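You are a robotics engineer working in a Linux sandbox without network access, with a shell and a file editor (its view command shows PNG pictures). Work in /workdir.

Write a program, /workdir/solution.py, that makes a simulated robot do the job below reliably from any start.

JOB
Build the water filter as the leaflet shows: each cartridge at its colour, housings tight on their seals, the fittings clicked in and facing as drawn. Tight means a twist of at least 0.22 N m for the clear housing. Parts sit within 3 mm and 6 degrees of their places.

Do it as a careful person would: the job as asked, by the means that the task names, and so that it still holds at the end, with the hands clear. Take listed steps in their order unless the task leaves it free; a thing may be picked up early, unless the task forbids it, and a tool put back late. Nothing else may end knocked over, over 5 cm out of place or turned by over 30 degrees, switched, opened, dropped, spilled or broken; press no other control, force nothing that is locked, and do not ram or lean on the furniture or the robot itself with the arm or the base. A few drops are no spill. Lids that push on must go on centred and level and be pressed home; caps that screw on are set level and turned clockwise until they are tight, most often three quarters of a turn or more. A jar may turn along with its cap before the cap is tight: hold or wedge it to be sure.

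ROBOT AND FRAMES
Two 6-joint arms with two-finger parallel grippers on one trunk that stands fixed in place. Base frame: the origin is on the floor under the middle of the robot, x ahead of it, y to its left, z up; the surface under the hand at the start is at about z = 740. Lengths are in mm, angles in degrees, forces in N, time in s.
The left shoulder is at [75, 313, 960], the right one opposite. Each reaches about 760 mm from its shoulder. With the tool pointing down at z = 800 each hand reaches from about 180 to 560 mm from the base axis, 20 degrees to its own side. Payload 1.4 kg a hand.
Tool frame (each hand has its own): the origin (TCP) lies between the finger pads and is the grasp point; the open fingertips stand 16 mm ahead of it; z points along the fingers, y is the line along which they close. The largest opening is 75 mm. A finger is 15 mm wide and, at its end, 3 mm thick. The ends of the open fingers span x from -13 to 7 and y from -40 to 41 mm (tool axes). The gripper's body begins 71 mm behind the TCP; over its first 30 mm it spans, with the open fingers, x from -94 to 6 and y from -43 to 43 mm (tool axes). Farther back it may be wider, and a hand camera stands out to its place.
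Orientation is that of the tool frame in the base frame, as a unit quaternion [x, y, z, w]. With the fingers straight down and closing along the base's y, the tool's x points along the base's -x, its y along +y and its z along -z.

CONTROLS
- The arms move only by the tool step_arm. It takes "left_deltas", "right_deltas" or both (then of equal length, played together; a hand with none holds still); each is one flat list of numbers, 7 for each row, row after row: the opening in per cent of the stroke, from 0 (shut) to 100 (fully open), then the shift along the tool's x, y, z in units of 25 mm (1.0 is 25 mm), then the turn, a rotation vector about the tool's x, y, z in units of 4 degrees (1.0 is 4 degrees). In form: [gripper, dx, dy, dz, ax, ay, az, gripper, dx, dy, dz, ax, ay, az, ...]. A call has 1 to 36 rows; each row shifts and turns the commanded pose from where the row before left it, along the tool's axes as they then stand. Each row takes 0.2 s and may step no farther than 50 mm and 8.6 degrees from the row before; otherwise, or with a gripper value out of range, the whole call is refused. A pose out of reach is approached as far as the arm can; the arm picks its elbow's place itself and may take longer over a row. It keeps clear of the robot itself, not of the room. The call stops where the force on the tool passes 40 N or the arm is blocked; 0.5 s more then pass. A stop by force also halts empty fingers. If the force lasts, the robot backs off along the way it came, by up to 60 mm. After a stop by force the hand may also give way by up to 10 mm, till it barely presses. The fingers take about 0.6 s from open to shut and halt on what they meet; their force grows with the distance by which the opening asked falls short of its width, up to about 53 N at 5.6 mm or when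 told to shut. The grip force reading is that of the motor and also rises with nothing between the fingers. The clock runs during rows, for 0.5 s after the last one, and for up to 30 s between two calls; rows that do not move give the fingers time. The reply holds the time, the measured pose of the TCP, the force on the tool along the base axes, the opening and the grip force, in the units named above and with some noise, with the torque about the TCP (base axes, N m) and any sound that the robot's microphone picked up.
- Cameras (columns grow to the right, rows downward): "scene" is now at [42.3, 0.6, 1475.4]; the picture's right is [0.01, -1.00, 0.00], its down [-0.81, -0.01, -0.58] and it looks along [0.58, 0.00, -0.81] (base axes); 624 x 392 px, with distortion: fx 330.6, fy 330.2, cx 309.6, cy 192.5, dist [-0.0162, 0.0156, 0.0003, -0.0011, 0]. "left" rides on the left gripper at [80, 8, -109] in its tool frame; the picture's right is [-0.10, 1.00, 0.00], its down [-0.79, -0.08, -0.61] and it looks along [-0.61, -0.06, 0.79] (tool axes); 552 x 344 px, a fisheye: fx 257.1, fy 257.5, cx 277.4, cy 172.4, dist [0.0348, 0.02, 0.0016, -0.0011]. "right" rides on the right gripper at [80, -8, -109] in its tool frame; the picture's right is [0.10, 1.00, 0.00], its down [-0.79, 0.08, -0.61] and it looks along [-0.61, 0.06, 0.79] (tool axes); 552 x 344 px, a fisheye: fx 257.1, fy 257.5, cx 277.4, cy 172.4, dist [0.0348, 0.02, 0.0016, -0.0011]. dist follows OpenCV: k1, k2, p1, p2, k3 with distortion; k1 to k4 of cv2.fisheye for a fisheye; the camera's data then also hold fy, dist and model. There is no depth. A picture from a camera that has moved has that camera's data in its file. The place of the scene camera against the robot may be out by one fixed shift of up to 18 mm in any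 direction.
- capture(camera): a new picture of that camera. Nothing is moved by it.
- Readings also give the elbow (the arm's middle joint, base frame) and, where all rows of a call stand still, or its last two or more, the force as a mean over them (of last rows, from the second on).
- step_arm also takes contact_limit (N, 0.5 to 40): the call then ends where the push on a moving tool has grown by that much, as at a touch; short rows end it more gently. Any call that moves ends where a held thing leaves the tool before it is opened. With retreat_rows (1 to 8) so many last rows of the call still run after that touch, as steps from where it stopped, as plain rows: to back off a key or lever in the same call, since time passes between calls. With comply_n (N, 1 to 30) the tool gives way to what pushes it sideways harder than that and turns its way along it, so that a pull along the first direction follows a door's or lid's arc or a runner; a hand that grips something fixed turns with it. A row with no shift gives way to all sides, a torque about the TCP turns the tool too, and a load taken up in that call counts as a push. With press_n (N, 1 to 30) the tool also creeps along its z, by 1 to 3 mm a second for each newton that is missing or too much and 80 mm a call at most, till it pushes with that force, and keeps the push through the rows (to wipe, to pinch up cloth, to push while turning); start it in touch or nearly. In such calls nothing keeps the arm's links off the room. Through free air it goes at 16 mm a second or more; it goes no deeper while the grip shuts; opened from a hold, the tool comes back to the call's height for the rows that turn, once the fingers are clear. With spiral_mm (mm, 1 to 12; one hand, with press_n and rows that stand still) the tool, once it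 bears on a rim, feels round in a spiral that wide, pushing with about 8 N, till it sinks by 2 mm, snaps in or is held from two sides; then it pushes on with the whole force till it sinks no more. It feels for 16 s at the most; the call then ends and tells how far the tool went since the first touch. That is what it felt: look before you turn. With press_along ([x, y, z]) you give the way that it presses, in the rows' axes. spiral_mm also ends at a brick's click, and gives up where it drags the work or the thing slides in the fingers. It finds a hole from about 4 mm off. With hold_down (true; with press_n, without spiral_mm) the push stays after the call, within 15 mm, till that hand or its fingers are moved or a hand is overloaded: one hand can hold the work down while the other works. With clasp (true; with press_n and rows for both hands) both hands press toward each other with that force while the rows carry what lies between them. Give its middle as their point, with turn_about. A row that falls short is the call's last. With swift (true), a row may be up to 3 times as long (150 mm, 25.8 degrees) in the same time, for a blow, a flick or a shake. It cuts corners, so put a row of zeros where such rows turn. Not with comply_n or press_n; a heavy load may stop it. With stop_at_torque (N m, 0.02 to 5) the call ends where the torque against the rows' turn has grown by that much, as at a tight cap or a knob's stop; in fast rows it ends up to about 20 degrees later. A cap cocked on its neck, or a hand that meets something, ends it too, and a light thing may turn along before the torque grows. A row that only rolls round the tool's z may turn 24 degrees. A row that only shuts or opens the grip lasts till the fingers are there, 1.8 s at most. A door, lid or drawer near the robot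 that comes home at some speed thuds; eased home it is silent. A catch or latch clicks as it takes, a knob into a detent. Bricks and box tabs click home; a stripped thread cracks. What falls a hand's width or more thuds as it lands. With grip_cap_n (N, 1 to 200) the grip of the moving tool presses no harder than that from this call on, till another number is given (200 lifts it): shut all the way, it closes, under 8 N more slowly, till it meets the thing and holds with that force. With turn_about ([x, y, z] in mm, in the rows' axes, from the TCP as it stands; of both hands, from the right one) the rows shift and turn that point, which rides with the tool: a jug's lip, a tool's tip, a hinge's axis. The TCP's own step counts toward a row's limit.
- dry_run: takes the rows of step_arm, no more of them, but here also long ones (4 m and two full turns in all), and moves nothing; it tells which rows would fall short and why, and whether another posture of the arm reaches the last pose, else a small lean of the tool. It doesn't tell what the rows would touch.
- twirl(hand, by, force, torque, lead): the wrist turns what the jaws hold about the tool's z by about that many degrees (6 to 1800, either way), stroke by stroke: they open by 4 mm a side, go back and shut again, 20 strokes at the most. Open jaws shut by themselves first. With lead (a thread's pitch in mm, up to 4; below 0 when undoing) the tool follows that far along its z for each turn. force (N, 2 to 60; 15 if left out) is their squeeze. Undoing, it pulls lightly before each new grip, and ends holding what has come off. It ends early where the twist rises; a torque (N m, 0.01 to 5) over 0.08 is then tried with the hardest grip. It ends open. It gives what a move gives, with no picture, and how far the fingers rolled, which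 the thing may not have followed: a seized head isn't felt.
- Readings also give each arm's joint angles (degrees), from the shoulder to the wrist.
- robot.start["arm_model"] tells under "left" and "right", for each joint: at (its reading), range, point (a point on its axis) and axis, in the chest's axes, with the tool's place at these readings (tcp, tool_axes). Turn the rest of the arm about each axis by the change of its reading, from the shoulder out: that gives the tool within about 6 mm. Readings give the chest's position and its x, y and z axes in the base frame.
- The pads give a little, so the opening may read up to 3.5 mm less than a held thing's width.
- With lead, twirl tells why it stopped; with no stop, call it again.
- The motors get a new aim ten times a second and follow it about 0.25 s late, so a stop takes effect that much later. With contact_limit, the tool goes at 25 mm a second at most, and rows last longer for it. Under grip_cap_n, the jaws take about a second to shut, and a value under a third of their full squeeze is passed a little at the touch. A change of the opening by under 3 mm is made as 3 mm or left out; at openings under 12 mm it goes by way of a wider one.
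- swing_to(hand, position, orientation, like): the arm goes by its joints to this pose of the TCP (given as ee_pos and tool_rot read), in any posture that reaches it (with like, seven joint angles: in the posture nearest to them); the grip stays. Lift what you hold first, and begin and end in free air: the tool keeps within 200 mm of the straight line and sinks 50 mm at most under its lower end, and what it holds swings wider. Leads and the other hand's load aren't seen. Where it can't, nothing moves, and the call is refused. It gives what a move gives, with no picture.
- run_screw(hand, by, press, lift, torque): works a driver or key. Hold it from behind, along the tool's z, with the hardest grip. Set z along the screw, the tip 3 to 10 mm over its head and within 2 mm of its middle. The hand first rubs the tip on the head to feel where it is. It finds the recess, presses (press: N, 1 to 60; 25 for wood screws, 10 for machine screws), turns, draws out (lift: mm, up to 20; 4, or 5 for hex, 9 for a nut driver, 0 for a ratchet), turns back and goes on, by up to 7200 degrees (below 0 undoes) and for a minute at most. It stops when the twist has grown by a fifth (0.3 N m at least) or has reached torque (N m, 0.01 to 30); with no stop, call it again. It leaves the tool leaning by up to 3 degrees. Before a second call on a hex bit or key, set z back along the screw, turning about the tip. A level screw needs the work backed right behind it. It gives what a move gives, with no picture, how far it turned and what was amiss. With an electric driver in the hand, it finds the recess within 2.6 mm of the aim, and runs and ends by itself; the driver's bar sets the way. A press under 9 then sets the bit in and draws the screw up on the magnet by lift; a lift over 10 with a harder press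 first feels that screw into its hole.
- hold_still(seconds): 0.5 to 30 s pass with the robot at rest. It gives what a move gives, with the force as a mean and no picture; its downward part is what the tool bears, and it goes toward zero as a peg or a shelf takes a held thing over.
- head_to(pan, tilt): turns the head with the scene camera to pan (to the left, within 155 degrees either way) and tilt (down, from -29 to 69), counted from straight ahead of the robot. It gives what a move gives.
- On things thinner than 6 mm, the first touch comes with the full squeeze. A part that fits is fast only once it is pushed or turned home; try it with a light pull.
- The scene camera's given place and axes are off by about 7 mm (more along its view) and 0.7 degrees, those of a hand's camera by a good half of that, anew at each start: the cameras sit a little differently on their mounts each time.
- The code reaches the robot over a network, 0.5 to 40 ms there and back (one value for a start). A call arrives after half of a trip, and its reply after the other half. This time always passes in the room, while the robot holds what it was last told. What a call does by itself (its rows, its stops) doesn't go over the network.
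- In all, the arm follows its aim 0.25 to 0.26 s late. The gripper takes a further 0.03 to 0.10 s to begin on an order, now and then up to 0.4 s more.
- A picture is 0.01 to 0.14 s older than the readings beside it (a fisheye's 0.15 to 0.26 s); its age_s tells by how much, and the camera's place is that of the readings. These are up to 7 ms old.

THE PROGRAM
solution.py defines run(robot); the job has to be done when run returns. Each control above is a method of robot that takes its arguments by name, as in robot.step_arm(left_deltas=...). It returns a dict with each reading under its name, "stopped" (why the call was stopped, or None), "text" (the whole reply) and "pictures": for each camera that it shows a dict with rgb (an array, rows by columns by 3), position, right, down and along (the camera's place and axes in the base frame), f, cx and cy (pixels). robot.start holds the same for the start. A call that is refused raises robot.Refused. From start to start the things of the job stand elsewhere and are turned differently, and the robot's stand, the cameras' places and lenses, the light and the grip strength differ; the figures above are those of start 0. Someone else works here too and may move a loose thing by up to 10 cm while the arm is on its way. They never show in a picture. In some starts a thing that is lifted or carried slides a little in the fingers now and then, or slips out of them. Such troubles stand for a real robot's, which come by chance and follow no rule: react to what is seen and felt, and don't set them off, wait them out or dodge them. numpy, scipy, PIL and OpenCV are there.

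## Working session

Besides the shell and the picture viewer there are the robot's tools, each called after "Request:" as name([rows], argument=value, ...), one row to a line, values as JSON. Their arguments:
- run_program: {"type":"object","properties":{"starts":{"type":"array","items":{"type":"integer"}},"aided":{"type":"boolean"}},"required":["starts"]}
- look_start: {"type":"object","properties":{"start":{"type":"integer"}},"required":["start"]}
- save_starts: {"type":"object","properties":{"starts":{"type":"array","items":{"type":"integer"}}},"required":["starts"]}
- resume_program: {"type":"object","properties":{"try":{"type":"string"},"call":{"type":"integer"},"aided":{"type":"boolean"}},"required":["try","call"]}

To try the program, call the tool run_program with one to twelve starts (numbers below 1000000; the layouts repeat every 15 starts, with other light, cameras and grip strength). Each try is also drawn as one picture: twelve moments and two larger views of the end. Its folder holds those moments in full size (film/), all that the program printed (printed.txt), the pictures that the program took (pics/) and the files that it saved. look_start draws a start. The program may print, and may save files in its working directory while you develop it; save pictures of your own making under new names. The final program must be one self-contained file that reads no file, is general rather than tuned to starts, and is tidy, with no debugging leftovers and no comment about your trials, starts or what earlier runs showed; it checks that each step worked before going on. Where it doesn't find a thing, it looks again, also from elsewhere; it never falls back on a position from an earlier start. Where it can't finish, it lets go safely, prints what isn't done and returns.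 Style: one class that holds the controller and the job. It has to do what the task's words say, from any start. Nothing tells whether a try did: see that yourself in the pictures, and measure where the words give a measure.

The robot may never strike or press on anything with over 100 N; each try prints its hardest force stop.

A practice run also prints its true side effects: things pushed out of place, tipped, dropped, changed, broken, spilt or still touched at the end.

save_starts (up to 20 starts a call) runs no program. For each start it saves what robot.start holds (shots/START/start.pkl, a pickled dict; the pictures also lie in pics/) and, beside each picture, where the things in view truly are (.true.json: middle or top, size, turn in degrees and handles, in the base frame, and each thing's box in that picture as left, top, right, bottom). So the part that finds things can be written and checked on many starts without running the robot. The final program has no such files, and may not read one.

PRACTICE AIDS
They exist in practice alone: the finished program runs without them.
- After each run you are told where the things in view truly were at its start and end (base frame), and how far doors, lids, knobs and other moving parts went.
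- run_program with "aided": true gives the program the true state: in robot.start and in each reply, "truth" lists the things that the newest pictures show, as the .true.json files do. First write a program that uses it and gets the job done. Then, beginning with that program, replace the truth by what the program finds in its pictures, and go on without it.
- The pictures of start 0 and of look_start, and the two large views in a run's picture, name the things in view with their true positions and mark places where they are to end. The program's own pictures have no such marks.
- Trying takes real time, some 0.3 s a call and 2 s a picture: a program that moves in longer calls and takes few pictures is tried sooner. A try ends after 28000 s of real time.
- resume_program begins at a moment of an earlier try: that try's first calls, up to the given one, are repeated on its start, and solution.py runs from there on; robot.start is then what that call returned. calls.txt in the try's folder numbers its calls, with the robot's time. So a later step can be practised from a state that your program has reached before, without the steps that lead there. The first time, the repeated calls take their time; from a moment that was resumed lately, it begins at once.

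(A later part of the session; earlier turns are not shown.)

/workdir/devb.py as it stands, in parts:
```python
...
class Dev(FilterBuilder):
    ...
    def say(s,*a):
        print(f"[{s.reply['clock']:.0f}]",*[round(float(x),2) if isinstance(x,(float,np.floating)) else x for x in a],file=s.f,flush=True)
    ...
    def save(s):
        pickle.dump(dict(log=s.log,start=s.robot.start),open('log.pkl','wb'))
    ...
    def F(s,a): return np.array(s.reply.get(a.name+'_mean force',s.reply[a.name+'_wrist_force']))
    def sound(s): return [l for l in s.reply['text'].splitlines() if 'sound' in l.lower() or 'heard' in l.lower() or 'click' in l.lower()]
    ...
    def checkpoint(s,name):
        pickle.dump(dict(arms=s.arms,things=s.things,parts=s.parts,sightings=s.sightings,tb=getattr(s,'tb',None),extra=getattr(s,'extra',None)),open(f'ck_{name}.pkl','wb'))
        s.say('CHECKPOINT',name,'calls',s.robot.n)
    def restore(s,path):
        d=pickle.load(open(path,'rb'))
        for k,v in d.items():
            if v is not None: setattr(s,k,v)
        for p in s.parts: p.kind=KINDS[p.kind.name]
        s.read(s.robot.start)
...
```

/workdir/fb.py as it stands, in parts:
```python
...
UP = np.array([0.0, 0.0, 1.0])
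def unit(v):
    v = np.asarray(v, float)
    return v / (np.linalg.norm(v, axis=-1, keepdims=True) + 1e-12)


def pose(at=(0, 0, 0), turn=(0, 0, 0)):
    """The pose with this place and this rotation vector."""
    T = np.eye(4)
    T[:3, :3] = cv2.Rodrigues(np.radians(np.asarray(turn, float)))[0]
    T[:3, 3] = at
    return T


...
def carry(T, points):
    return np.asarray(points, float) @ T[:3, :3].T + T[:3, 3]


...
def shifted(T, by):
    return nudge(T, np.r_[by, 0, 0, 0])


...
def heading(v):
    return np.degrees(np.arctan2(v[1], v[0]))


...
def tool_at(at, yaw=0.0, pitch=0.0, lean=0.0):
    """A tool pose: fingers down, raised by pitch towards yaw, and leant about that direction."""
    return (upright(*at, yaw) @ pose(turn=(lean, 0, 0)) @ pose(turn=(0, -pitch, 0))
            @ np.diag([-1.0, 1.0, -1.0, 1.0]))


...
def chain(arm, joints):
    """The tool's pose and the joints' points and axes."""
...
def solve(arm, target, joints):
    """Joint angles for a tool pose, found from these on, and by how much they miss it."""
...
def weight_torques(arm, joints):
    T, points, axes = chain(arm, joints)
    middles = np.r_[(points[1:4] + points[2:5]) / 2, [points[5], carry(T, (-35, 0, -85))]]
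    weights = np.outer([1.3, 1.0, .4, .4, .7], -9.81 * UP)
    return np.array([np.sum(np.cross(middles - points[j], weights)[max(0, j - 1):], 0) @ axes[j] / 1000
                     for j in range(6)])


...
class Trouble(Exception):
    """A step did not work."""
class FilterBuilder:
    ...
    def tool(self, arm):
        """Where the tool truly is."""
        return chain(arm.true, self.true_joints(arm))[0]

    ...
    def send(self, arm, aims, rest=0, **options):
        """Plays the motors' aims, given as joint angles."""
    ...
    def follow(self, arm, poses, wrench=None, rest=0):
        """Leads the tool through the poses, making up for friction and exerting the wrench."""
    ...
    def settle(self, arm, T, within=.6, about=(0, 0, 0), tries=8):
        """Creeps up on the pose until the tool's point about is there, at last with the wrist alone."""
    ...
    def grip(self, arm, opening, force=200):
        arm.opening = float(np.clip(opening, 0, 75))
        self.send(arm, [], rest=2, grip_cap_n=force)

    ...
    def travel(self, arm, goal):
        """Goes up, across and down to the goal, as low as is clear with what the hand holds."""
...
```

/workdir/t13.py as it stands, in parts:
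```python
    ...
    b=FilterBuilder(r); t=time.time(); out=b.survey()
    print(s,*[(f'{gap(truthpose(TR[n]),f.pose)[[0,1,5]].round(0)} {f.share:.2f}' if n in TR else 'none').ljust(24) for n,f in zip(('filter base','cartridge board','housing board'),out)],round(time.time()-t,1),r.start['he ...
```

```bash
cd /workdir && cat runs/019_start7/out.txt | sed 's/np.float64//g; s/, (\[513.0, 5.0, 770.0\], -84.0, 0)//; s/(\[513.0, 5.0, 770.0\], -84.0, 0), //' | cut -c1-230
```

```text
[404] knob [502.02  82.01 906.63] [509.99  -2.42 740.88]
[404] ahead 40.82 [(-60, False), (-50, True), (-40, True), (-30, True), (-20, True), (-10, True), (0, True), (10, True), (20, True), (30, True), (40, True), (50, True), (60, False)]
[406] 0 -20 [ 3.37  2.17  4.44  0.72 -1.02  0.77] [-0.2  -0.89  3.24] [-0.07 -0.05  0.04] 32.9 [([505.0, 89.0, 849.0], -67.0, 0)] []
[408] 0 -40 [ 3.73  1.01  3.75  0.42 -1.14  0.68] [-0.31 -1.16  3.2 ] [-0.32 -0.02  0.01] 32.9 [([505.0, 89.0, 849.0], -87.0, 0)] []
[410] open [([505.0, 89.0, 849.0], -87.0, 0)]
[415] shut [-0.12 -0.58 -0.86 -0.09  0.22 -0.3 ] 32.7 [([505.0, 89.0, 849.0], -85.0, 0)]
[417] 1 20 [-1.   -0.91 -2.59 -0.2   0.22  0.56] [1.78 1.4  4.06] [-0.08  0.08  0.05] 32.7 [([505.0, 89.0, 849.0], -104.0, 0)] []
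[419] 1 0 [-1.65 -0.46 -2.72 -0.28  0.36  0.52] [3.01 2.39 4.24] [-0.09  0.13  0.08] 32.7 [([505.0, 89.0, 849.0], -124.0, 0)] []
[421] 1 -20 [-1.64  0.21 -3.   -0.01  0.36  0.26] [-2.55 -2.81  2.81] [ 0.18 -0.23  0.07] 32.7 [([505.0, 89.0, 849.0], -144.0, 0)] []
[423] 1 -40 [-1.62  0.49 -3.38  0.07  0.5   0.76] [-1.2  -1.97  2.24] [-0.04  0.    0.03] 32.7 [([505.0, 89.0, 849.0], -164.0, 0)] []
[424] open [([505.0, 89.0, 849.0], -164.0, 0)]
[432] shut [-0.38  1.32  1.65  0.61 -0.32  0.08] 32.9 [([505.0, 89.0, 849.0], -142.0, 0)]
[434] 2 20 [ 0.37 -0.77  0.46  0.12 -0.22  1.16] [2.7  2.74 4.29] [-0.18 -0.02  0.03] 32.9 [([505.0, 89.0, 849.0], -161.0, 0)] []
[436] 2 0 [-0.32  0.59  0.06 -0.02 -0.26  0.76] [1.9  2.07 4.73] [-0.04 -0.15  0.05] 32.9 [([505.0, 89.0, 848.0], 179.0, 0)] []
[438] 2 -20 [-0.56  0.52  0.19  0.03 -0.41  0.96] [ 0.2  -0.06  2.81] [-0.17  0.12  0.07] 32.9 [([505.0, 89.0, 848.0], 159.0, 0)] []
[440] 2 -40 [-0.18  0.79 -0.27 -0.12 -0.26  0.35] [-2.48 -2.95  2.43] [ 0.02 -0.27  0.05] 32.9 [([505.0, 89.0, 848.0], 138.0, 0)] []
[442] open [([505.0, 89.0, 848.0], 138.0, 0)]
[449] shut [-0.2   0.39  0.89 -0.18 -0.72 -0.37] 32.7 [([505.0, 89.0, 848.0], 139.0, 0)]
[451] 3 20 [ 0.05 -0.85  0.14  0.02 -0.73  0.75] [2.85 2.76 3.83] [-0.23  0.    0.06] 32.7 [([505.0, 89.0, 848.0], 120.0, 0)] []
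[453] 3 0 [-0.68  0.37 -0.32 -0.37 -0.5   0.88] [2.98 2.14 4.46] [-0.13  0.01  0.04] 32.7 [([505.0, 89.0, 848.0], 100.0, 0)] []
[455] 3 -20 [-0.46  0.29 -0.45 -0.36 -0.38  1.24] [-0.82 -0.82  2.36] [-0.05 -0.16  0.05] 32.7 [([505.0, 89.0, 848.0], 80.0, 0)] []
[457] 3 -40 [-0.58  0.34 -0.94 -0.38 -0.19  1.43] [-0.59 -0.9   2.92] [-0.34  0.01  0.08] 32.7 [([505.0, 89.0, 847.0], 60.0, 0)] []
[459] open [([505.0, 89.0, 847.0], 61.0, 0)]
[463] shut [-0.28 -0.96  1.74  0.03 -0.04 -0.25] 33.0 [([505.0, 89.0, 847.0], 62.0, 0)]
[463] CHECKPOINT s3 calls 388
[465] 4 20 [-0.58 -2.24 -0.01  0.02 -0.02  0.9 ] [2.2  2.29 4.42] [-0.13 -0.05  0.05] 33.0 [([505.0, 89.0, 847.0], 43.0, 0)] []
[467] 4 0 [-1.94 -0.82 -0.24 -0.08  0.05  0.73] [2.25 1.68 5.22] [-0.07  0.03  0.  ] 33.0 [([505.0, 89.0, 847.0], 23.0, 0)] []
[469] 4 -20 [-2.58 -0.07 -0.42  0.05 -0.13  0.83] [-0.34 -0.75  2.63] [-0.14  0.06  0.  ] 33.0 [([505.0, 89.0, 847.0], 3.0, 0)] []
[471] 4 -40 [-2.1   0.35 -0.91  0.04 -0.19  0.81] [-1.11 -1.92  3.09] [-0.14 -0.02  0.  ] 33.0 [([505.0, 89.0, 847.0], -17.0, 0)] []
[473] open [([505.0, 89.0, 847.0], -17.0, 0)]
[480] shut [-0.05  1.65  2.37  1.78 -0.78  0.11] 32.9 [([505.0, 89.0, 847.0], -12.0, 0)]
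[482] 5 20 [ 0.81  0.81  1.48  0.73 -0.88  1.  ] [3.19 2.89 3.87] [-0.13  0.09  0.08] 32.7 [([505.0, 89.0, 847.0], -31.0, 0)] []
[484] 5 0 [ 0.66  1.4   1.4   0.43 -1.    0.93] [1.16 0.99 3.43] [ 0.03 -0.12  0.02] 32.7 [([505.0, 89.0, 846.0], -51.0, 0)] []
[486] 5 -20 [ 1.15  0.92  1.24  0.08 -0.79  0.52] [-1.37 -1.66  2.81] [-0.03 -0.2  -0.01] 32.7 [([505.0, 89.0, 846.0], -72.0, 0)] []
[488] 5 -40 [ 1.28  0.62  0.82 -0.09 -1.02  0.71] [-0.12 -0.54  3.1 ] [-0.2  -0.02  0.02] 32.7 [([505.0, 89.0, 846.0], -92.0, 0)] []
[490] open [([505.0, 89.0, 846.0], -92.0, 0)]
[497] shut [-0.18  2.08 -0.59  0.96 -0.87 -0.56] 32.7 [([505.0, 89.0, 846.0], -86.0, 0)]
[497] CHECKPOINT s5 calls 410
[499] 6 20 [ 1.29  0.15 -1.14  0.61 -1.04  0.92] [4.4  4.71 3.51] [-0.25  0.13  0.08] 32.5 [([505.0, 89.0, 846.0], -104.0, 0)] []
[501] 6 0 [ 0.44  1.3  -1.74  0.05 -0.98  0.89] [2.18 1.61 3.2 ] [ 0.05 -0.17  0.07] 32.5 [([505.0, 89.0, 846.0], -124.0, 0)] []
[503] 6 -20 [ 0.85  1.15 -1.62 -0.01 -1.09  0.76] [-0.5  -0.88  0.97] [-0.13 -0.29  0.02] 32.5 [([505.0, 89.0, 846.0], -145.0, 0)] []
[505] 6 -40 [ 0.84  0.86 -2.   -0.37 -1.06  1.42] [ 1.04 -0.37  2.02] [-0.36 -0.06  0.09] 32.5 [([505.0, 89.0, 846.0], -164.0, 0)] []
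[507] open [([505.0, 89.0, 846.0], -165.0, 0)]
[515] shut [-0.47  0.83  0.84  1.66 -1.12 -0.08] 32.9 [([505.0, 89.0, 846.0], -163.0, 0)]
[516] 7 20 [ 0.18  0.13  0.13  0.25 -1.05  0.83] [3.4  2.91 3.37] [0.01 0.   0.05] 32.9 [([505.0, 89.0, 845.0], 178.0, 0)] []
[518] 7 0 [ 0.05  0.33  0.08 -0.03 -1.    1.16] [3.45 3.18 3.07] [-0.11  0.05  0.06] 32.9 [([505.0, 89.0, 845.0], 159.0, 0)] []
[520] 7 -20 [-0.29  0.87 -0.15 -0.01 -1.47  1.01] [0.98 0.75 2.4 ] [-0.14 -0.07  0.05] 32.9 [([505.0, 89.0, 845.0], 138.0, 0)] []
[522] 7 -40 [ 0.26  0.57 -0.56 -0.43 -0.95  1.08] [ 0.18 -1.59  2.54] [-0.17 -0.02  0.06] 32.9 [([505.0, 89.0, 845.0], 118.0, 0)] []
[524] open [([505.0, 89.0, 845.0], 118.0, 0)]
[532] shut [-2.02 -4.88  5.99 -0.21 -0.05 -0.28] 32.7 [([505.0, 89.0, 845.0], 124.0, 0)]
[532] CHECKPOINT s7 calls 432
```

```bash
cd /workdir && cat > solution.py <<'EOF'
import sys; sys.path.insert(0,'/workdir')
from devb import *
def run(robot):
    d=Dev(robot); d.restore('/workdir/runs/019_start7/ck_s7.pkl'); d.robot.n=432
    try:
        a=d.arms['right']; way=d.extra['way']; p=a.held; d.tag='screw'; c=d.extra['c']
        def st():
            T=d.reply.get('truth') or d.truth
            return [(t['centre'],t['yaw'],t['tilt']) for t in T if t['name'] in('clear housing','filter base') and abs(t['centre'][1])<150]
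        ahead=heading(c-a.points[0])
        H=lambda yaw: tool_at(c,yaw,45)@pose((0,0,-9))
        yaw=ahead+40
        for k in range(8,14):
            for y in np.arange(yaw-5,ahead-41,-10):
                d.follow(a,[H(v) for v in np.linspace(y+2,y-5,3)],np.array([0,0,-4,0,0,0]),rest=2)
                d.say(k,round(y-5-ahead),gap(H(y-5),d.tool(a)),d.F(a),d.M(a),a.width,st(),d.sound())
                if gap(H(y-5),d.tool(a))[5]>6 or d.M(a)[2]>.55: raise Trouble('tight')
            c[2]=carry(d.tool(a),(0,0,9))[2]
            d.follow(a,[d.tool(a)]); d.grip(a,50); d.say('open',st())
            yaw=ahead+40
            d.follow(a,[H(v) for v in np.linspace(y-10,yaw,14)]); d.settle(a,H(yaw),1,(0,0,9),3); d.grip(a,0); d.say('shut',gap(H(yaw),d.tool(a)),a.width,st())
            d.extra=dict(way=way,c=c); d.checkpoint(f's{k}')
    except Exception: d.say(traceback.format_exc())
    finally: d.save()
EOF
```

```text
(no output)
```

Request:
resume_program(try="019_start7", call=432, aided=true)

```text
start 7: the program ran to its end; ended at 582 s after 35 calls; force stops 0; side effects: wf housing0 is still touched; picture: runs/020_start7/film.png
truly, at the start (base frame, mm): filter base middle [513.0, 5.0, 770.0], turned -84.0 degrees; red seal middle [355.0, 423.0, 762.0], turned -87.0 degrees; sediment cartridge middle [543.0, 349.0, 802.0], turned -87.0 degrees; red seal middle [360.0, 340.0, 762.0], turned -87.0 degrees; carbon cartridge middle [548.0, 265.0, 802.0], turned -87.0 degrees; red seal middle [364.0, 256.0, 762.0], turned -87.0 degrees; mineral cartridge middle [539.0, 433.0, 802.0], turned -87.0 degrees; clear housing middle [535.0, -257.0, 819.0], turned -92.0 degrees; clear housing middle [532.0, -341.0, 819.0], turned -92.0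 degrees; clear housing middle [529.0, -425.0, 819.0], turned -92.0 degrees; inlet elbow middle [448.0, 403.0, 776.0], turned -87.0 degrees; pressure gauge middle [454.0, 294.0, 787.0], turned -87.0 degrees; swan-neck spout middle [413.0, -306.0, 827.0], turned -92.0 degrees; tap wheel middle [409.0, -407.0, 764.0], turned -92.0 degrees; housing board middle [472.0, -339.0, 754.0], turned -92.0 degrees; cartridge board middle [451.0, 344.0, 754.0], turned -87.0 degrees
truly, at the end (base frame, mm): filter base middle [513.0, 5.0, 770.0], turned -84.0 degrees; red seal middle [505.0, 89.0, 774.0], turned -135.0 degrees; sediment cartridge middle [504.0, 89.0, 836.0], turned -118.0 degrees; red seal middle [513.0, 4.0, 774.0], turned -128.0 degrees; carbon cartridge middle [513.0, 4.0, 836.0], turned -116.0 degrees; red seal middle [521.0, -80.0, 774.0], turned -117.0 degrees; mineral cartridge middle [521.0, -80.0, 836.0], turned -142.0 degrees; clear housing middle [504.0, 89.0, 843.0], turned -58.0 degrees; clear housing middle [532.0, -341.0, 819.0], turned -92.0 degrees; clear housing middle [529.0, -425.0, 819.0], turned -92.0 degrees; inlet elbow middle [448.0, 403.0, 776.0], turned -87.0 degrees; pressure gauge middle [454.0, 294.0, 787.0], turned -87.0 degrees; swan-neck spout middle [413.0, -306.0, 827.0], turned -92.0 degrees; tap wheel middle [409.0, -407.0, 764.0], turned -92.0 degrees; filter leaflet middle [776.0, 7.0, 873.0], turned -96.0 degrees; cartridge board middle [452.0, 344.0, 754.0], turned -87.0 degrees
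```

```bash
cd /workdir && cat runs/020_start7/out.txt | sed 's/np.float64//g; s/, (\[513.0, 5.0, 770.0\], -84.0, 0)//; s/(\[513.0, 5.0, 770.0\], -84.0, 0), //' | cut -c1-230 | tail -32; cat runs/020_start7/printed.txt | head -20
```

```text
[535] 8 20 [-3.72 -4.84  4.36 -0.16 -0.06  0.57] [1.76 0.31 5.37] [0.07 0.01 0.08] 32.7 [([505.0, 89.0, 845.0], 105.0, 0)] []
[536] 8 10 [-4.71 -4.09  3.75 -0.35  0.14  0.45] [-1.4  -2.18  7.05] [ 0.05 -0.1   0.07] 32.7 [([505.0, 89.0, 845.0], 95.0, 0)] []
[538] 8 0 [-5.09 -3.9   3.56 -0.46  0.36  1.12] [0.46 0.11 6.51] [-0.07 -0.06  0.07] 32.7 [([505.0, 89.0, 845.0], 86.0, 0)] []
[539] 8 -10 [-6.   -2.59  3.58 -0.35  0.27  0.8 ] [-3.01 -3.49  5.6 ] [ 0.06 -0.03  0.04] 32.7 [([505.0, 89.0, 845.0], 75.0, 0)] []
[541] 8 -20 [-5.71 -2.41  3.35 -0.21  0.22  0.79] [-3.75 -3.29  5.44] [ 0.05 -0.04  0.03] 32.7 [([505.0, 89.0, 844.0], 66.0, 0)] []
[542] 8 -30 [-5.93 -1.52  3.44 -0.16  0.27  0.84] [-2.98 -3.39  4.84] [ 0.08 -0.06  0.04] 32.7 [([505.0, 89.0, 844.0], 56.0, 0)] []
[544] 8 -40 [-5.71 -0.75  3.48 -0.08  0.31  1.18] [-2.2  -2.65  4.45] [ 0.   -0.06  0.06] 32.7 [([505.0, 89.0, 844.0], 46.0, 0)] []
[546] open [([505.0, 89.0, 844.0], 46.0, 0)]
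[553] shut [-0.54 -2.85 -2.56  0.33 -0.71 -1.02] 32.7 [([504.0, 89.0, 844.0], 47.0, 0)]
[553] CHECKPOINT s8 calls 447
[555] 9 30 [-1.71 -1.78 -3.8  -0.33 -0.21  0.25] [3.67 2.52 3.75] [-0.04  0.07  0.02] 32.7 [([505.0, 89.0, 844.0], 38.0, 0)] []
[556] 9 20 [-2.13 -1.8  -4.04 -0.07 -0.33  0.22] [4.29 3.61 3.41] [-0.14  0.07 -0.01] 32.7 [([505.0, 89.0, 844.0], 28.0, 0)] []
[558] 9 10 [-2.3  -1.69 -3.93 -0.47 -0.08  0.6 ] [4.29 3.31 3.02] [-0.06 -0.04  0.06] 32.7 [([505.0, 89.0, 844.0], 19.0, 0)] []
[559] 9 0 [-2.75 -1.54 -4.   -0.35 -0.22  0.76] [4.17 3.46 2.48] [-0.08  0.02  0.04] 32.7 [([505.0, 89.0, 844.0], 9.0, 0)] []
[561] 9 -10 [-2.65 -1.41 -3.99 -0.25 -0.24  1.35] [-0.15 -0.2   1.34] [-0.08 -0.08  0.02] 32.7 [([505.0, 89.0, 844.0], -1.0, 0)] []
[562] 9 -20 [-3.16 -0.45 -4.68 -0.29 -0.17  1.15] [-0.87 -1.13  1.94] [-0.01 -0.13  0.03] 32.7 [([505.0, 89.0, 844.0], -11.0, 0)] []
[564] 9 -30 [-3.17 -0.16 -4.77 -0.4  -0.08  0.76] [-1.27 -1.47  2.02] [ 0.06 -0.1  -0.02] 32.7 [([505.0, 89.0, 844.0], -21.0, 0)] []
[565] 9 -40 [-3.24  0.32 -4.69 -0.3  -0.07  1.12] [-0.64 -1.72  1.42] [-0.17  0.02  0.12] 32.7 [([505.0, 89.0, 844.0], -31.0, 0)] []
[567] open [([505.0, 89.0, 844.0], -32.0, 0)]
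[574] shut [-1.77 -6.09  5.32 -0.13 -0.01 -0.54] 32.5 [([504.0, 89.0, 844.0], -25.0, 0)]
[574] CHECKPOINT s9 calls 462
[576] 10 30 [-3.05 -6.43  3.41  0.15  0.04  0.6 ] [1.76 0.65 5.25] [ 0.05 -0.03 -0.01] 32.5 [([504.0, 89.0, 844.0], -34.0, 0)] []
[578] 10 20 [-4.31 -5.54  3.64 -0.04  0.04  0.74] [ 1.52 -0.07  5.64] [ 0.08 -0.05  0.04] 32.5 [([504.0, 89.0, 844.0], -43.0, 0)] []
[579] 10 10 [-5.17 -5.04  3.38 -0.46  0.31  1.47] [-0.68 -2.28  6.72] [ 0.08 -0.1   0.21] 32.5 [([504.0, 89.0, 843.0], -52.0, 0)] []
[581] 10 0 [-4.97 -3.65  3.03 -0.91 -0.38  3.29] [ 2.17 -0.17  5.97] [-0.03 -0.01  0.5 ] 32.4 [([504.0, 89.0, 843.0], -56.0, 0)] []
[582] 10 -10 [-4.28 -2.17  3.35 -1.36 -0.52  5.31] [ 1.18 -2.41  4.37] [-0.08  0.11  0.99] 32.5 [([504.0, 89.0, 843.0], -58.0, 0)] []
[582] Traceback (most recent call last):
  File "solution.py", line 17, in run
    if gap(H(y-5),d.tool(a))[5]>6 or d.M(a)[2]>.55: raise Trouble('tight')
                                                    ^^^^^^^^^^^^^^^^^^^^^^
fb.Trouble: tight
```

```bash
cd /workdir && cat > t21.py <<'EOF'
from dbg import *
import sys
for r in sys.argv[1:]:
    L=pickle.load(open(f'runs/{r}/log.pkl','rb'))
    class R: start=pickle.load(open('shots/7/start.pkl','rb'))
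    f=FilterBuilder(R)
    for m in L['moves']:
        if not len(m['aims']): continue
        a=f.arms[m['hand']]
        tq=weight_torques(a,m['j1'])
        print(m['tag'][:3],(m['held'] or '')[:4],len(m['aims']),m['rest'],'daim',(m['a1']-m['a0']).round(1)[:5],'dj',(m['j1']-m['j0']).round(1)[:5],'lag',(m['a1']-m['j1']).round(1),'tq',tq[1:4].round(1))
EOF
python3 t21.py 018_start7 | cut -c1-200
```

```text
  12 0 daim [ 37.3   3.5   6.9 -54.6   7.2] dj [ 37.2   2.5   6.  -53.1   6.9] lag [ 0.   0.8  0.3 -0.8  0.5  0.1] tq [6.7 6.1 1.2]
  3 0 daim [  0.4   3.1  10.  -13.2   0. ] dj [  0.1   2.9  10.1 -13.1   0. ] lag [ 0.4  1.   0.2 -0.9  0.5  0.4] tq [6.9 5.8 1.2]
  4 0 daim [-1.3  9.2 -3.3 -6.9 -1.4] dj [-0.8  9.2 -2.5 -6.6 -0.4] lag [-0.1  1.  -0.5 -1.2 -0.5 -0.3] tq [7.9 5.6 1.2]
  3 0 daim [-0.5  2.3 -0.8 -1.6 -0.2] dj [-0.4  2.3 -0.7 -1.6 -0.4] lag [-0.1  1.  -0.6 -1.1 -0.3 -0.2] tq [8.2 5.5 1.2]
  1 1 daim [ 0.1 -0.5  0.3 -0.8 -0.1] dj [-0.  -0.  -0.  -1.2 -0.2] lag [-0.1  0.5 -0.3 -0.8 -0.2 -0. ] tq [8.2 5.6 1.2]
  1 1 daim [ 0.  -0.3  0.1  1.5  0.6] dj [ 0.  -0.  -0.   0.7  0.1] lag [-0.   0.3 -0.1  0.1  0.3  0.1] tq [8.2 5.5 1.2]
 hous 5 0 daim [ 0.  -4.1 -4.1  6.1 -0.2] dj [-0.  -2.4 -3.3  7.5 -0.1] lag [-0.1 -1.2 -1.  -0.4  0.  -0.1] tq [8.  5.8 1.2]
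 hous 5 0 daim [ -0.4  -1.7 -27.8  33.   -0.6] dj [ -0.   -3.5 -27.6  32.5   0. ] lag [-0.4  0.6 -1.2  0.  -0.6 -0.4] tq [7.8 6.1 1.2]
 hous 17 0 daim [ 35.   33.8 -47.3  11.8  -7.4] dj [ 34.4  34.4 -48.8  12.2  -7.5] lag [ 0.2 -0.   0.4 -0.3 -0.5 -0.3] tq [11.7  5.8  1.2]
 hous 1 1 daim [ 0.4  0.  -0.7 -0.3 -0. ] dj [ 0.4  0.  -0.4 -0.   0. ] lag [ 0.2 -0.1 -0.4 -0.9 -0.5 -0.5] tq [11.7  5.8  1.2]
 hous 1 1 daim [-0.1  0.   0.2 -0.5 -0.1] dj [-0.   0.3 -1.1  0.1  0. ] lag [ 0.1 -0.4  0.9 -1.5 -0.6 -0.6] tq [11.8  5.8  1.2]
 hous 1 1 daim [ 0.1  0.2  0.3  0.8 -0.1] dj [ 0.   0.2  1.5  0.1 -0.2] lag [ 0.2 -0.4 -0.4 -0.9 -0.4 -0.5] tq [11.8  5.8  1.2]
 hous 1 1 daim [ 0.   0.2 -1.7  1.4  0.9] dj [ 0.   0.3 -2.   1.4  0.2] lag [ 0.2 -0.5 -0.  -0.8  0.2  0.2] tq [11.8  5.7  1.2]
 hous 1 1 daim [-0.1  0.3 -0.6 -0.8  0.1] dj [-0.1  0.4  0.2 -1.1 -0. ] lag [ 0.2 -0.6 -0.8 -0.5  0.4  0.2] tq [11.9  5.8  1.2]
 hous 1 1 daim [ 0.1  0.3 -1.2  1.5  0.1] dj [ 0.1 -0.1 -0.5  0.9  0. ] lag [ 0.2 -0.2 -1.6  0.   0.4  0.2] tq [11.8  5.7  1.2]
 hous 1 1 daim [ 0.1  0.1 -0.6 -0.7  0.1] dj [ 0.1 -0.  -1.4  0.6  0.1] lag [ 0.2 -0.1 -0.7 -1.3  0.4  0.2] tq [11.8  5.7  1.2]
 hous 1 1 daim [-0.1  0.   2.  -1.  -0.2] dj [-0.1 -0.2  5.  -3.1 -0.1] lag [ 0.3  0.2 -3.7  0.7  0.3  0.3] tq [11.9  5.8  1.2]
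tou hous 1 2 daim [ 0.1 -5.8 13.7 -8.5  0.1] dj [ 0.2 -4.8 10.7 -7.2  0.1] lag [ 0.1 -0.8 -0.8 -0.6  0.3  0.2] tq [11.6  6.   1.2]
tou hous 5 2 daim [-0.2 -1.9 10.2 -8.3 -0.1] dj [-0.1 -1.3  9.1 -7.7  0. ] lag [ 0.1 -1.4  0.4 -1.1  0.2  0.2] tq [11.6  6.1  1.2]
tou hous 5 2 daim [ 0.3 -0.4  7.5 -7.1  0.1] dj [ 0.2 -0.4  6.9 -6.9  0.1] lag [ 0.2 -1.5  1.  -1.4  0.2  0.3] tq [11.6  6.2  1.2]
tou hous 4 2 daim [-0.2  0.3  4.  -4.3 -0.2] dj [-0.1  0.1  4.8 -5.1 -0.1] lag [ 0.1 -1.3  0.3 -0.6  0.1  0.2] tq [11.5  6.1  1.2]
tou hous 1 1 daim [-0.   0.6 -0.1 -0.5 -0.6] dj [-0.   0.1  0.2 -0.2  0. ] lag [ 0.  -0.7 -0.  -0.9 -0.5  0.4] tq [11.5  6.1  1.2]
tou hous 1 1 daim [-0.   0.3 -0.8  1.4 -0.1] dj [ 0.   0.  -0.   0.1 -0.1] lag [-0.  -0.3 -0.8  0.4 -0.5  0.5] tq [11.5  6.1  1.2]
tou hous 1 1 daim [ 0.   0.2 -0.5  0.   0.2] dj [-0.  -0.  -0.7  0.8 -0. ] lag [ 0.  -0.2 -0.6 -0.4 -0.2  0.6] tq [11.5  6.1  1.2]
tou hous 1 1 daim [-0.   0.1  0.3 -0.5 -0.2] dj [-0.1  0.   0.  -0.1 -0.1] lag [ 0.1 -0.1 -0.3 -0.8 -0.3  0.7] tq [11.6  6.1  1.2]
tou hous 1 1 daim [-0.1  0.1  0.2 -0.4 -0.2] dj [ 0. -0. -0.  0. -0.] lag [ 0.  -0.  -0.2 -1.2 -0.5  0.6] tq [11.5  6.1  1.2]
tou hous 1 1 daim [-0.   0.   0.1 -0.4 -0.2] dj [-0.1  0.   0.2 -0.7 -0.2] lag [ 0.1 -0.  -0.3 -0.9 -0.5 -0.1] tq [11.6  6.2  1.2]
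tou hous 1 1 daim [-0.   0.   0.1  0.5 -0.2] dj [-0.   0.   0.  -0.1 -0.4] lag [ 0.  -0.  -0.2 -0.4 -0.4  0.2] tq [11.6  6.2  1.2]
tou hous 1 1 daim [-0.   0.   0.1  0.8  0.8] dj [ 0.1 -0.1  0.1  0.4  0.3] lag [-0.1  0.  -0.2 -0.   0.2  0.3] tq [11.5  6.1  1.2]
tou hous 2 2 daim [ 0.3 -1.1  2.  -2.2  0.7] dj [ 0.1  0.   0.8 -0.8  0.3] lag [ 0.1 -1.1  1.1 -1.4  0.5  0.1] tq [11.5  6.1  1.2]
tou hous 2 2 daim [-0.2  0.1  0.7 -0.9 -0.1] dj [-0.1 -0.3  1.7 -2.   0.1] lag [ 0.  -0.7  0.  -0.3  0.3  0.2] tq [11.5  6.1  1.2]
tou hous 2 2 daim [ 0.2  1.7  0.7 -0.8 -0.3] dj [ 0.   0.1  0.1 -0.1 -0.1] lag [ 0.1  1.   0.6 -1.   0.1  0.4] tq [11.5  6.1  1.2]
tou hous 3 2 daim [-0.   0.2  0.6 -0.8  0.3] dj [ 0.1 -0.   0.1 -0.1  0.1] lag [ 0.1  1.1  1.2 -1.7  0.3  0.4] tq [11.5  6.1  1.2]
tou hous 5 2 daim [-0.1  0.2  0.6 -0.8 -0.2] dj [ 0.  -0.   0.2 -0.3  0.1] lag [-0.   1.3  1.6 -2.2 -0.   0.4] tq [11.5  6.1  1.2]
```

```bash
cd /workdir && cat > solution.py <<'EOF'
import sys; sys.path.insert(0,'/workdir')
from devb import *
def run(robot):
    d=Dev(robot); d.restore('/workdir/runs/017_start7/ck_cartridges.pkl'); d.robot.n=307
    try:
        a=d.arms['right']
        def rep(tag):
            raw=np.array(d.reply['right_joint angles'])[JOINTS]
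            A=chain(a,a.aim)[0]
            d.say(tag,'aim',a.aim.round(1),'lag',(a.aim-a.joints).round(1),'raw-fused',(raw-a.joints).round(1),'pos-aim',(np.array(d.reply['right_ee_pos'])-A[:3,3]).round(1))
        T=tool_at(carry(d.things['base'],(-85,0,36+122+134)),41,45)
        d.travel(a,T); rep('there')
        for i in range(4): d.send(a,[],rest=1); rep('rest')
        for st in ((0,0,1,0,0,0),(0,0,1,0,0,0),(0,0,-1,0,0,0),(0,0,-1,0,0,0),(0,0,-1,0,0,0),(0,1,0,0,0,0),(0,1,0,0,0,0),(0,-1,0,0,0,0),(0,-1,0,0,0,0),(0,-1,0,0,0,0),(0,0,3,0,0,0)):
            d.send(a,[a.aim+st],rest=1); rep(str(st[1:3]))
            for i in range(2): d.send(a,[],rest=1); rep('   rest')
    except Exception: d.say(traceback.format_exc())
    finally: d.save()
EOF
```

```text
(no output)
```

Request:
resume_program(try="017_start7", call=307, aided=true)

```text
start 7: the program ran to its end; ended at 352 s after 0 calls; force stops 0; side effects: none; picture: runs/021_start7/film.png
truly, at the start (base frame, mm): filter base middle [513.0, 5.0, 770.0], turned -84.0 degrees; red seal middle [355.0, 423.0, 762.0], turned -87.0 degrees; sediment cartridge middle [543.0, 349.0, 802.0], turned -87.0 degrees; red seal middle [360.0, 340.0, 762.0], turned -87.0 degrees; carbon cartridge middle [548.0, 265.0, 802.0], turned -87.0 degrees; red seal middle [364.0, 256.0, 762.0], turned -87.0 degrees; mineral cartridge middle [539.0, 433.0, 802.0], turned -87.0 degrees; clear housing middle [535.0, -257.0, 819.0], turned -92.0 degrees; clear housing middle [532.0, -341.0, 819.0], turned -92.0 degrees; clear housing middle [529.0, -425.0, 819.0], turned -92.0 degrees; inlet elbow middle [448.0, 403.0, 776.0], turned -87.0 degrees; pressure gauge middle [454.0, 294.0, 787.0], turned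 -87.0 degrees; swan-neck spout middle [413.0, -306.0, 827.0], turned -92.0 degrees; tap wheel middle [409.0, -407.0, 764.0], turned -92.0 degrees; housing board middle [472.0, -339.0, 754.0], turned -92.0 degrees; cartridge board middle [451.0, 344.0, 754.0], turned -87.0 degrees
truly, at the end (base frame, mm): filter base middle [513.0, 5.0, 770.0], turned -84.0 degrees; red seal middle [505.0, 89.0, 774.0], turned -134.0 degrees; sediment cartridge middle [505.0, 90.0, 836.0], turned -119.0 degrees; red seal middle [513.0, 4.0, 774.0], turned -128.0 degrees; carbon cartridge middle [513.0, 4.0, 836.0], turned -116.0 degrees; red seal middle [521.0, -80.0, 774.0], turned -117.0 degrees; mineral cartridge middle [521.0, -80.0, 836.0], turned -142.0 degrees; clear housing middle [535.0, -257.0, 819.0], turned -92.0 degrees; clear housing middle [532.0, -341.0, 819.0], turned -92.0 degrees; clear housing middle [529.0, -425.0, 819.0], turned -92.0 degrees; inlet elbow middle [448.0, 403.0, 776.0], turned -87.0 degrees; pressure gauge middle [454.0, 294.0, 787.0], turned -87.0 degrees; swan-neck spout middle [413.0, -306.0, 827.0], turned -92.0 degrees; tap wheel middle [409.0, -407.0, 764.0], turned -92.0 degrees; cartridge board middle [452.0, 344.0, 754.0], turned -87.0 degrees; housing board middle [472.0, -339.0, 754.0], turned -92.0 degrees
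```

```bash
cd /workdir && cat runs/021_start7/out.txt | tail -5; sed -i 's/(-85,0,36+122+134)),41,45)/(-85,0,36+122+125)),41,45)@pose((0,0,-9))/' solution.py
```

```text
    ~~~~~~~~^^^^^
  File "/workdir/fb.py", line 751, in travel
    raise Trouble(f"the {arm.name} arm has no clear way to {goal[:3, 3].round()}")
fb.Trouble: the right arm has no clear way to [ 503.   82. 1033.]
```

Request:
resume_program(try="017_start7", call=307, aided=true)

```text
start 7: the program ran to its end; ended at 352 s after 0 calls; force stops 0; side effects: none; picture: runs/022_start7/film.png
truly, at the start (base frame, mm): filter base middle [513.0, 5.0, 770.0], turned -84.0 degrees; red seal middle [355.0, 423.0, 762.0], turned -87.0 degrees; sediment cartridge middle [543.0, 349.0, 802.0], turned -87.0 degrees; red seal middle [360.0, 340.0, 762.0], turned -87.0 degrees; carbon cartridge middle [548.0, 265.0, 802.0], turned -87.0 degrees; red seal middle [364.0, 256.0, 762.0], turned -87.0 degrees; mineral cartridge middle [539.0, 433.0, 802.0], turned -87.0 degrees; clear housing middle [535.0, -257.0, 819.0], turned -92.0 degrees; clear housing middle [532.0, -341.0, 819.0], turned -92.0 degrees; clear housing middle [529.0, -425.0, 819.0], turned -92.0 degrees; inlet elbow middle [448.0, 403.0, 776.0], turned -87.0 degrees; pressure gauge middle [454.0, 294.0, 787.0], turned -87.0 degrees; swan-neck spout middle [413.0, -306.0, 827.0], turned -92.0 degrees; tap wheel middle [409.0, -407.0, 764.0], turned -92.0 degrees; housing board middle [472.0, -339.0, 754.0], turned -92.0 degrees; cartridge board middle [451.0, 344.0, 754.0], turned -87.0 degrees
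truly, at the end (base frame, mm): filter base middle [513.0, 5.0, 770.0], turned -84.0 degrees; red seal middle [505.0, 89.0, 774.0], turned -134.0 degrees; sediment cartridge middle [505.0, 90.0, 836.0], turned -119.0 degrees; red seal middle [513.0, 4.0, 774.0], turned -128.0 degrees; carbon cartridge middle [513.0, 4.0, 836.0], turned -116.0 degrees; red seal middle [521.0, -80.0, 774.0], turned -117.0 degrees; mineral cartridge middle [521.0, -80.0, 836.0], turned -142.0 degrees; clear housing middle [535.0, -257.0, 819.0], turned -92.0 degrees; clear housing middle [532.0, -341.0, 819.0], turned -92.0 degrees; clear housing middle [529.0, -425.0, 819.0], turned -92.0 degrees; inlet elbow middle [448.0, 403.0, 776.0], turned -87.0 degrees; pressure gauge middle [454.0, 294.0, 787.0], turned -87.0 degrees; swan-neck spout middle [413.0, -306.0, 827.0], turned -92.0 degrees; tap wheel middle [409.0, -407.0, 764.0], turned -92.0 degrees; cartridge board middle [452.0, 344.0, 754.0], turned -87.0 degrees; housing board middle [472.0, -339.0, 754.0], turned -92.0 degrees
```

```bash
cd /workdir && cat > t22.py <<'EOF'
from dbg import *
class R: start=pickle.load(open('shots/7/start.pkl','rb'))
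f=FilterBuilder(R); d=pickle.load(open('runs/017_start7/ck_cartridges.pkl','rb'))
f.arms,f.things,f.parts=d['arms'],d['things'],d['parts']
a=f.arms['right']; T=tool_at(carry(f.things['base'],(-85,0,36+122+125)),41,45)@pose((0,0,-9))
here=f.tool(a); print(here[:3,3],T[:3,3])
for P in (here,T):
  for det in (0,70,140):
    Q=shifted(P,(T[2,3]-P[2,3])*UP+det*unit((a.points[0]-P[:3,3])*(1,1,0)))
    print(det,solve(a.true,Q,np.array([0,35,80,20,90,0.0])))
EOF
python3 t22.py
```

```text
[ 257.46 -438.26  988.29] [ 498.06   78.17 1030.22]
0 (array([-29.94,   2.84,  91.06,  87.29,  90.22, -30.2 ]), np.float64(2.2791798902706887e-05))
70 (array([-28.27, -12.09, 104.42,  88.  ,  90.18, -28.53]), np.float64(4.50986027195729))
140 (array([-24.96, -26.56, 113.06,  88.  ,  90.11, -25.22]), np.float64(34.88046775053719))
0 (array([40.63, 42.48, 43.91, 48.94, 89.04,  0.37]), np.float64(0.002183871037970491))
70 (array([40.6 , 21.8 , 76.2 , 37.33, 89.01,  0.35]), np.float64(0.001694875627947303))
140 (array([40.55,  5.85, 96.04, 33.44, 88.98,  0.31]), np.float64(0.0019079890063810145))
```

```bash
cd /workdir && sed -i 's/d.travel(a,T); rep/d.move(a,tool_at((350,-300,1030),0,40),T); rep/' solution.py
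```

```text
(no output)
```

Request:
resume_program(try="017_start7", call=307, aided=true)

```text
start 7: the program ran to its end; ended at 386 s after 38 calls; force stops 0; side effects: none; picture: runs/023_start7/film.png
truly, at the start (base frame, mm): filter base middle [513.0, 5.0, 770.0], turned -84.0 degrees; red seal middle [355.0, 423.0, 762.0], turned -87.0 degrees; sediment cartridge middle [543.0, 349.0, 802.0], turned -87.0 degrees; red seal middle [360.0, 340.0, 762.0], turned -87.0 degrees; carbon cartridge middle [548.0, 265.0, 802.0], turned -87.0 degrees; red seal middle [364.0, 256.0, 762.0], turned -87.0 degrees; mineral cartridge middle [539.0, 433.0, 802.0], turned -87.0 degrees; clear housing middle [535.0, -257.0, 819.0], turned -92.0 degrees; clear housing middle [532.0, -341.0, 819.0], turned -92.0 degrees; clear housing middle [529.0, -425.0, 819.0], turned -92.0 degrees; inlet elbow middle [448.0, 403.0, 776.0], turned -87.0 degrees; pressure gauge middle [454.0, 294.0, 787.0], turned -87.0 degrees; swan-neck spout middle [413.0, -306.0, 827.0], turned -92.0 degrees; tap wheel middle [409.0, -407.0, 764.0], turned -92.0 degrees; housing board middle [472.0, -339.0, 754.0], turned -92.0 degrees; cartridge board middle [451.0, 344.0, 754.0], turned -87.0 degrees
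truly, at the end (base frame, mm): filter base middle [513.0, 5.0, 770.0], turned -84.0 degrees; red seal middle [505.0, 89.0, 774.0], turned -134.0 degrees; sediment cartridge middle [505.0, 90.0, 836.0], turned -119.0 degrees; red seal middle [513.0, 4.0, 774.0], turned -128.0 degrees; carbon cartridge middle [513.0, 4.0, 836.0], turned -116.0 degrees; red seal middle [521.0, -80.0, 774.0], turned -117.0 degrees; mineral cartridge middle [521.0, -80.0, 836.0], turned -142.0 degrees; clear housing middle [535.0, -257.0, 819.0], turned -92.0 degrees; clear housing middle [532.0, -341.0, 819.0], turned -92.0 degrees; clear housing middle [529.0, -425.0, 819.0], turned -92.0 degrees; inlet elbow middle [448.0, 403.0, 776.0], turned -87.0 degrees; pressure gauge middle [454.0, 294.0, 787.0], turned -87.0 degrees; swan-neck spout middle [413.0, -306.0, 827.0], turned -92.0 degrees; tap wheel middle [409.0, -407.0, 764.0], turned -92.0 degrees; cartridge board middle [452.0, 344.0, 754.0], turned -87.0 degrees; filter leaflet middle [776.0, 7.0, 873.0], turned -96.0 degrees
```

```bash
cd /workdir && cat runs/023_start7/out.txt | cut -c1-190
```

```text
[357] there aim [41.2 42.8 42.9 46.7 88.1  0.5] lag [ 0.1 -1.3  3.7 -2.  -0.6 -0.5] raw-fused [-0.  0.  0.  0.  0. -0.] pos-aim [ 3.5 -0.7  7.4]
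[358] rest aim [41.2 42.8 42.9 46.7 88.1  0.5] lag [ 0.1 -1.5  3.8 -2.3 -0.6 -0.5] raw-fused [ 0.  0. -0. -0. -0.  0.] pos-aim [ 2.7 -0.9  5.1]
[358] rest aim [41.2 42.8 42.9 46.7 88.1  0.5] lag [ 0.1 -1.4  3.7 -2.2 -0.6 -0.5] raw-fused [ 0. -0. -0. -0. -0.  0.] pos-aim [ 2.7 -0.9  5.4]
[359] rest aim [41.2 42.8 42.9 46.7 88.1  0.5] lag [ 0.1 -1.4  3.7 -2.2 -0.6 -0.5] raw-fused [ 0. -0. -0. -0. -0.  0.] pos-aim [ 2.7 -0.9  5.4]
[360] rest aim [41.2 42.8 42.9 46.7 88.1  0.5] lag [ 0.1 -1.4  3.7 -2.3 -0.6 -0.5] raw-fused [ 0.  -0.  -0.1 -0.  -0.   0. ] pos-aim [ 2.7 -0.9  5.4]
[361] (0, 1) aim [41.2 42.8 43.9 46.7 88.1  0.5] lag [ 0.1 -1.6  2.8 -1.6 -0.5 -0.4] raw-fused [ 0. -0. -0. -0. -0.  0.] pos-aim [ 3.3 -0.3 -0.9]
[362]    rest aim [41.2 42.8 43.9 46.7 88.1  0.5] lag [ 0.1 -1.6  2.8 -1.6 -0.5 -0.4] raw-fused [ 0. -0.  0.  0. -0.  0.] pos-aim [ 3.3 -0.2 -0.8]
[362]    rest aim [41.2 42.8 43.9 46.7 88.1  0.5] lag [ 0.1 -1.6  2.8 -1.6 -0.5 -0.4] raw-fused [ 0. -0.  0.  0. -0.  0.] pos-aim [ 3.3 -0.2 -0.8]
[363] (0, 1) aim [41.2 42.8 44.9 46.7 88.1  0.5] lag [ 0.1 -1.7  2.8 -1.3 -0.5 -0.2] raw-fused [ 0.  0.  0.  0. -0.  0.] pos-aim [ 4.4  0.5 -0.8]
[364]    rest aim [41.2 42.8 44.9 46.7 88.1  0.5] lag [ 0.1 -1.6  2.8 -1.3 -0.5 -0.2] raw-fused [ 0.  -0.1 -0.   0.  -0.   0. ] pos-aim [ 4.4  0.5 -0.7]
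[365]    rest aim [41.2 42.8 44.9 46.7 88.1  0.5] lag [ 0.1 -1.6  2.8 -1.3 -0.5 -0.2] raw-fused [ 0.  -0.1 -0.   0.  -0.   0. ] pos-aim [ 4.4  0.5 -0.7]
[366] (0, -1) aim [41.2 42.8 43.9 46.7 88.1  0.5] lag [ 0.1 -1.6  1.7 -0.9 -0.5 -0.2] raw-fused [ 0. -0. -0. -0. -0.  0.] pos-aim [ 3.2 -0.3 -7. ]
[366]    rest aim [41.2 42.8 43.9 46.7 88.1  0.5] lag [ 0.1 -1.6  1.6 -0.9 -0.5 -0.2] raw-fused [ 0.  0.  0.  0. -0.  0.] pos-aim [ 3.2 -0.3 -7. ]
[367]    rest aim [41.2 42.8 43.9 46.7 88.1  0.5] lag [ 0.1 -1.6  1.6 -0.9 -0.5 -0.2] raw-fused [ 0.  0.  0.  0. -0.  0.] pos-aim [ 3.2 -0.3 -6.9]
[368] (0, -1) aim [41.2 42.8 42.9 46.7 88.1  0.5] lag [ 0.1 -1.3  0.4 -0.4 -0.5 -0.2] raw-fused [ 0. -0. -0. -0. -0.  0.] pos-aim [  2.3  -1.4 -11.1]
[369]    rest aim [41.2 42.8 42.9 46.7 88.1  0.5] lag [ 0.1 -1.3  0.4 -0.4 -0.5 -0.2] raw-fused [ 0.  0. -0. -0. -0.  0.] pos-aim [  2.3  -1.4 -11. ]
[369]    rest aim [41.2 42.8 42.9 46.7 88.1  0.5] lag [ 0.1 -1.3  0.4 -0.4 -0.5 -0.2] raw-fused [ 0.  0. -0. -0. -0.  0.] pos-aim [  2.3  -1.4 -10.9]
[370] (0, -1) aim [41.2 42.8 41.9 46.7 88.1  0.5] lag [ 0.2 -0.8  0.  -0.1 -0.5 -0.2] raw-fused [ 0.1 -0.  -0.   0.  -0.   0. ] pos-aim [ 3.2 -2.4 -8.1]
[371]    rest aim [41.2 42.8 41.9 46.7 88.1  0.5] lag [ 0.1 -0.8 -0.1 -0.1 -0.5 -0.2] raw-fused [ 0. -0. -0.  0. -0.  0.] pos-aim [ 2.2 -1.5 -9. ]
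[372]    rest aim [41.2 42.8 41.9 46.7 88.1  0.5] lag [ 0.1 -0.8 -0.1 -0.1 -0.5 -0.2] raw-fused [ 0. -0. -0.  0. -0.  0.] pos-aim [ 2.2 -1.5 -9. ]
[373] (1, 0) aim [41.2 43.8 41.9 46.7 88.1  0.5] lag [ 0.1  0.5 -1.3  0.4 -0.5 -0.2] raw-fused [-0.  0. -0. -0.  0. -0.] pos-aim [-0.3 -2.8 -3.4]
[373]    rest aim [41.2 43.8 41.9 46.7 88.1  0.5] lag [ 0.1  0.5 -1.3  0.4 -0.5 -0.2] raw-fused [-0.  0.  0. -0.  0. -0.] pos-aim [-0.3 -2.8 -3.2]
[374]    rest aim [41.2 43.8 41.9 46.7 88.1  0.5] lag [ 0.1  0.5 -1.3  0.4 -0.5 -0.2] raw-fused [-0.  0.  0. -0.  0. -0.] pos-aim [-0.3 -2.7 -3.1]
[375] (1, 0) aim [41.2 44.8 41.9 46.7 88.1  0.5] lag [ 0.1  1.2 -1.1  0.4 -0.4 -0.2] raw-fused [ 0. -0.  0.  0. -0.  0.] pos-aim [-0.3 -3.2  5.7]
[376]    rest aim [41.2 44.8 41.9 46.7 88.1  0.5] lag [ 0.1  1.2 -1.1  0.4 -0.4 -0.2] raw-fused [ 0. -0.  0.  0. -0.  0.] pos-aim [-0.3 -3.2  5.7]
[376]    rest aim [41.2 44.8 41.9 46.7 88.1  0.5] lag [ 0.1  1.2 -1.1  0.4 -0.4 -0.2] raw-fused [ 0. -0.  0.  0. -0.  0.] pos-aim [-0.3 -3.2  5.7]
[377] (-1, 0) aim [41.2 43.8 41.9 46.7 88.1  0.5] lag [ 0.1  0.2 -0.6  0.2 -0.3 -0.2] raw-fused [ 0.  0.  0.  0. -0.  0.] pos-aim [ 0.7 -2.1 -1.2]
[378]    rest aim [41.2 43.8 41.9 46.7 88.1  0.5] lag [ 0.1  0.3 -0.6  0.3 -0.3 -0.2] raw-fused [ 0.1 -0.  -0.  -0.  -0.   0. ] pos-aim [ 1.  -2.2 -0.8]
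[379]    rest aim [41.2 43.8 41.9 46.7 88.1  0.5] lag [ 0.1  0.3 -0.6  0.3 -0.3 -0.2] raw-fused [ 0.1 -0.  -0.  -0.  -0.   0. ] pos-aim [ 1.  -2.2 -0.7]
[380] (-1, 0) aim [41.2 42.8 41.9 46.7 88.1  0.5] lag [ 0.1 -0.4 -0.7  0.2 -0.3 -0.2] raw-fused [-0.  0.  0. -0.  0. -0.] pos-aim [ 1.4 -1.8 -8.5]
[381]    rest aim [41.2 42.8 41.9 46.7 88.1  0.5] lag [ 0.1 -0.4 -0.7  0.2 -0.3 -0.2] raw-fused [-0. -0. -0.  0.  0. -0.] pos-aim [ 1.4 -1.8 -8.1]
[381]    rest aim [41.2 42.8 41.9 46.7 88.1  0.5] lag [ 0.1 -0.4 -0.7  0.2 -0.3 -0.2] raw-fused [-0. -0. -0.  0.  0. -0.] pos-aim [ 1.4 -1.8 -8.1]
[382] (-1, 0) aim [41.2 41.8 41.9 46.7 88.1  0.5] lag [ 0.2 -1.3  0.3 -0.2 -0.2 -0.1] raw-fused [ 0. -0. -0. -0. -0.  0.] pos-aim [  2.9  -0.7 -11.3]
[383]    rest aim [41.2 41.8 41.9 46.7 88.1  0.5] lag [ 0.2 -1.3  0.3 -0.2 -0.2 -0.1] raw-fused [ 0. -0. -0. -0. -0.  0.] pos-aim [  2.9  -0.7 -11.2]
[384]    rest aim [41.2 41.8 41.9 46.7 88.1  0.5] lag [ 0.2 -1.3  0.3 -0.2 -0.2 -0.1] raw-fused [ 0.  0. -0. -0. -0.  0.] pos-aim [  2.9  -0.7 -11.1]
[385] (0, 3) aim [41.2 41.8 44.9 46.7 88.1  0.5] lag [ 0.2 -0.5 -1.   0.4 -0.2 -0.2] raw-fused [ 0.  0.  0. -0. -0.  0.] pos-aim [  1.3  -2.  -10.2]
[385]    rest aim [41.2 41.8 44.9 46.7 88.1  0.5] lag [ 0.2 -0.4 -1.   0.4 -0.2 -0.1] raw-fused [-0.  0.  0.  0.  0. -0.] pos-aim [ 1.3 -1.9 -9.8]
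[386]    rest aim [41.2 41.8 44.9 46.7 88.1  0.5] lag [ 0.2 -0.4 -1.   0.4 -0.2 -0.1] raw-fused [-0.  0.  0.  0.  0. -0.] pos-aim [ 1.3 -1.9 -9.8]
```

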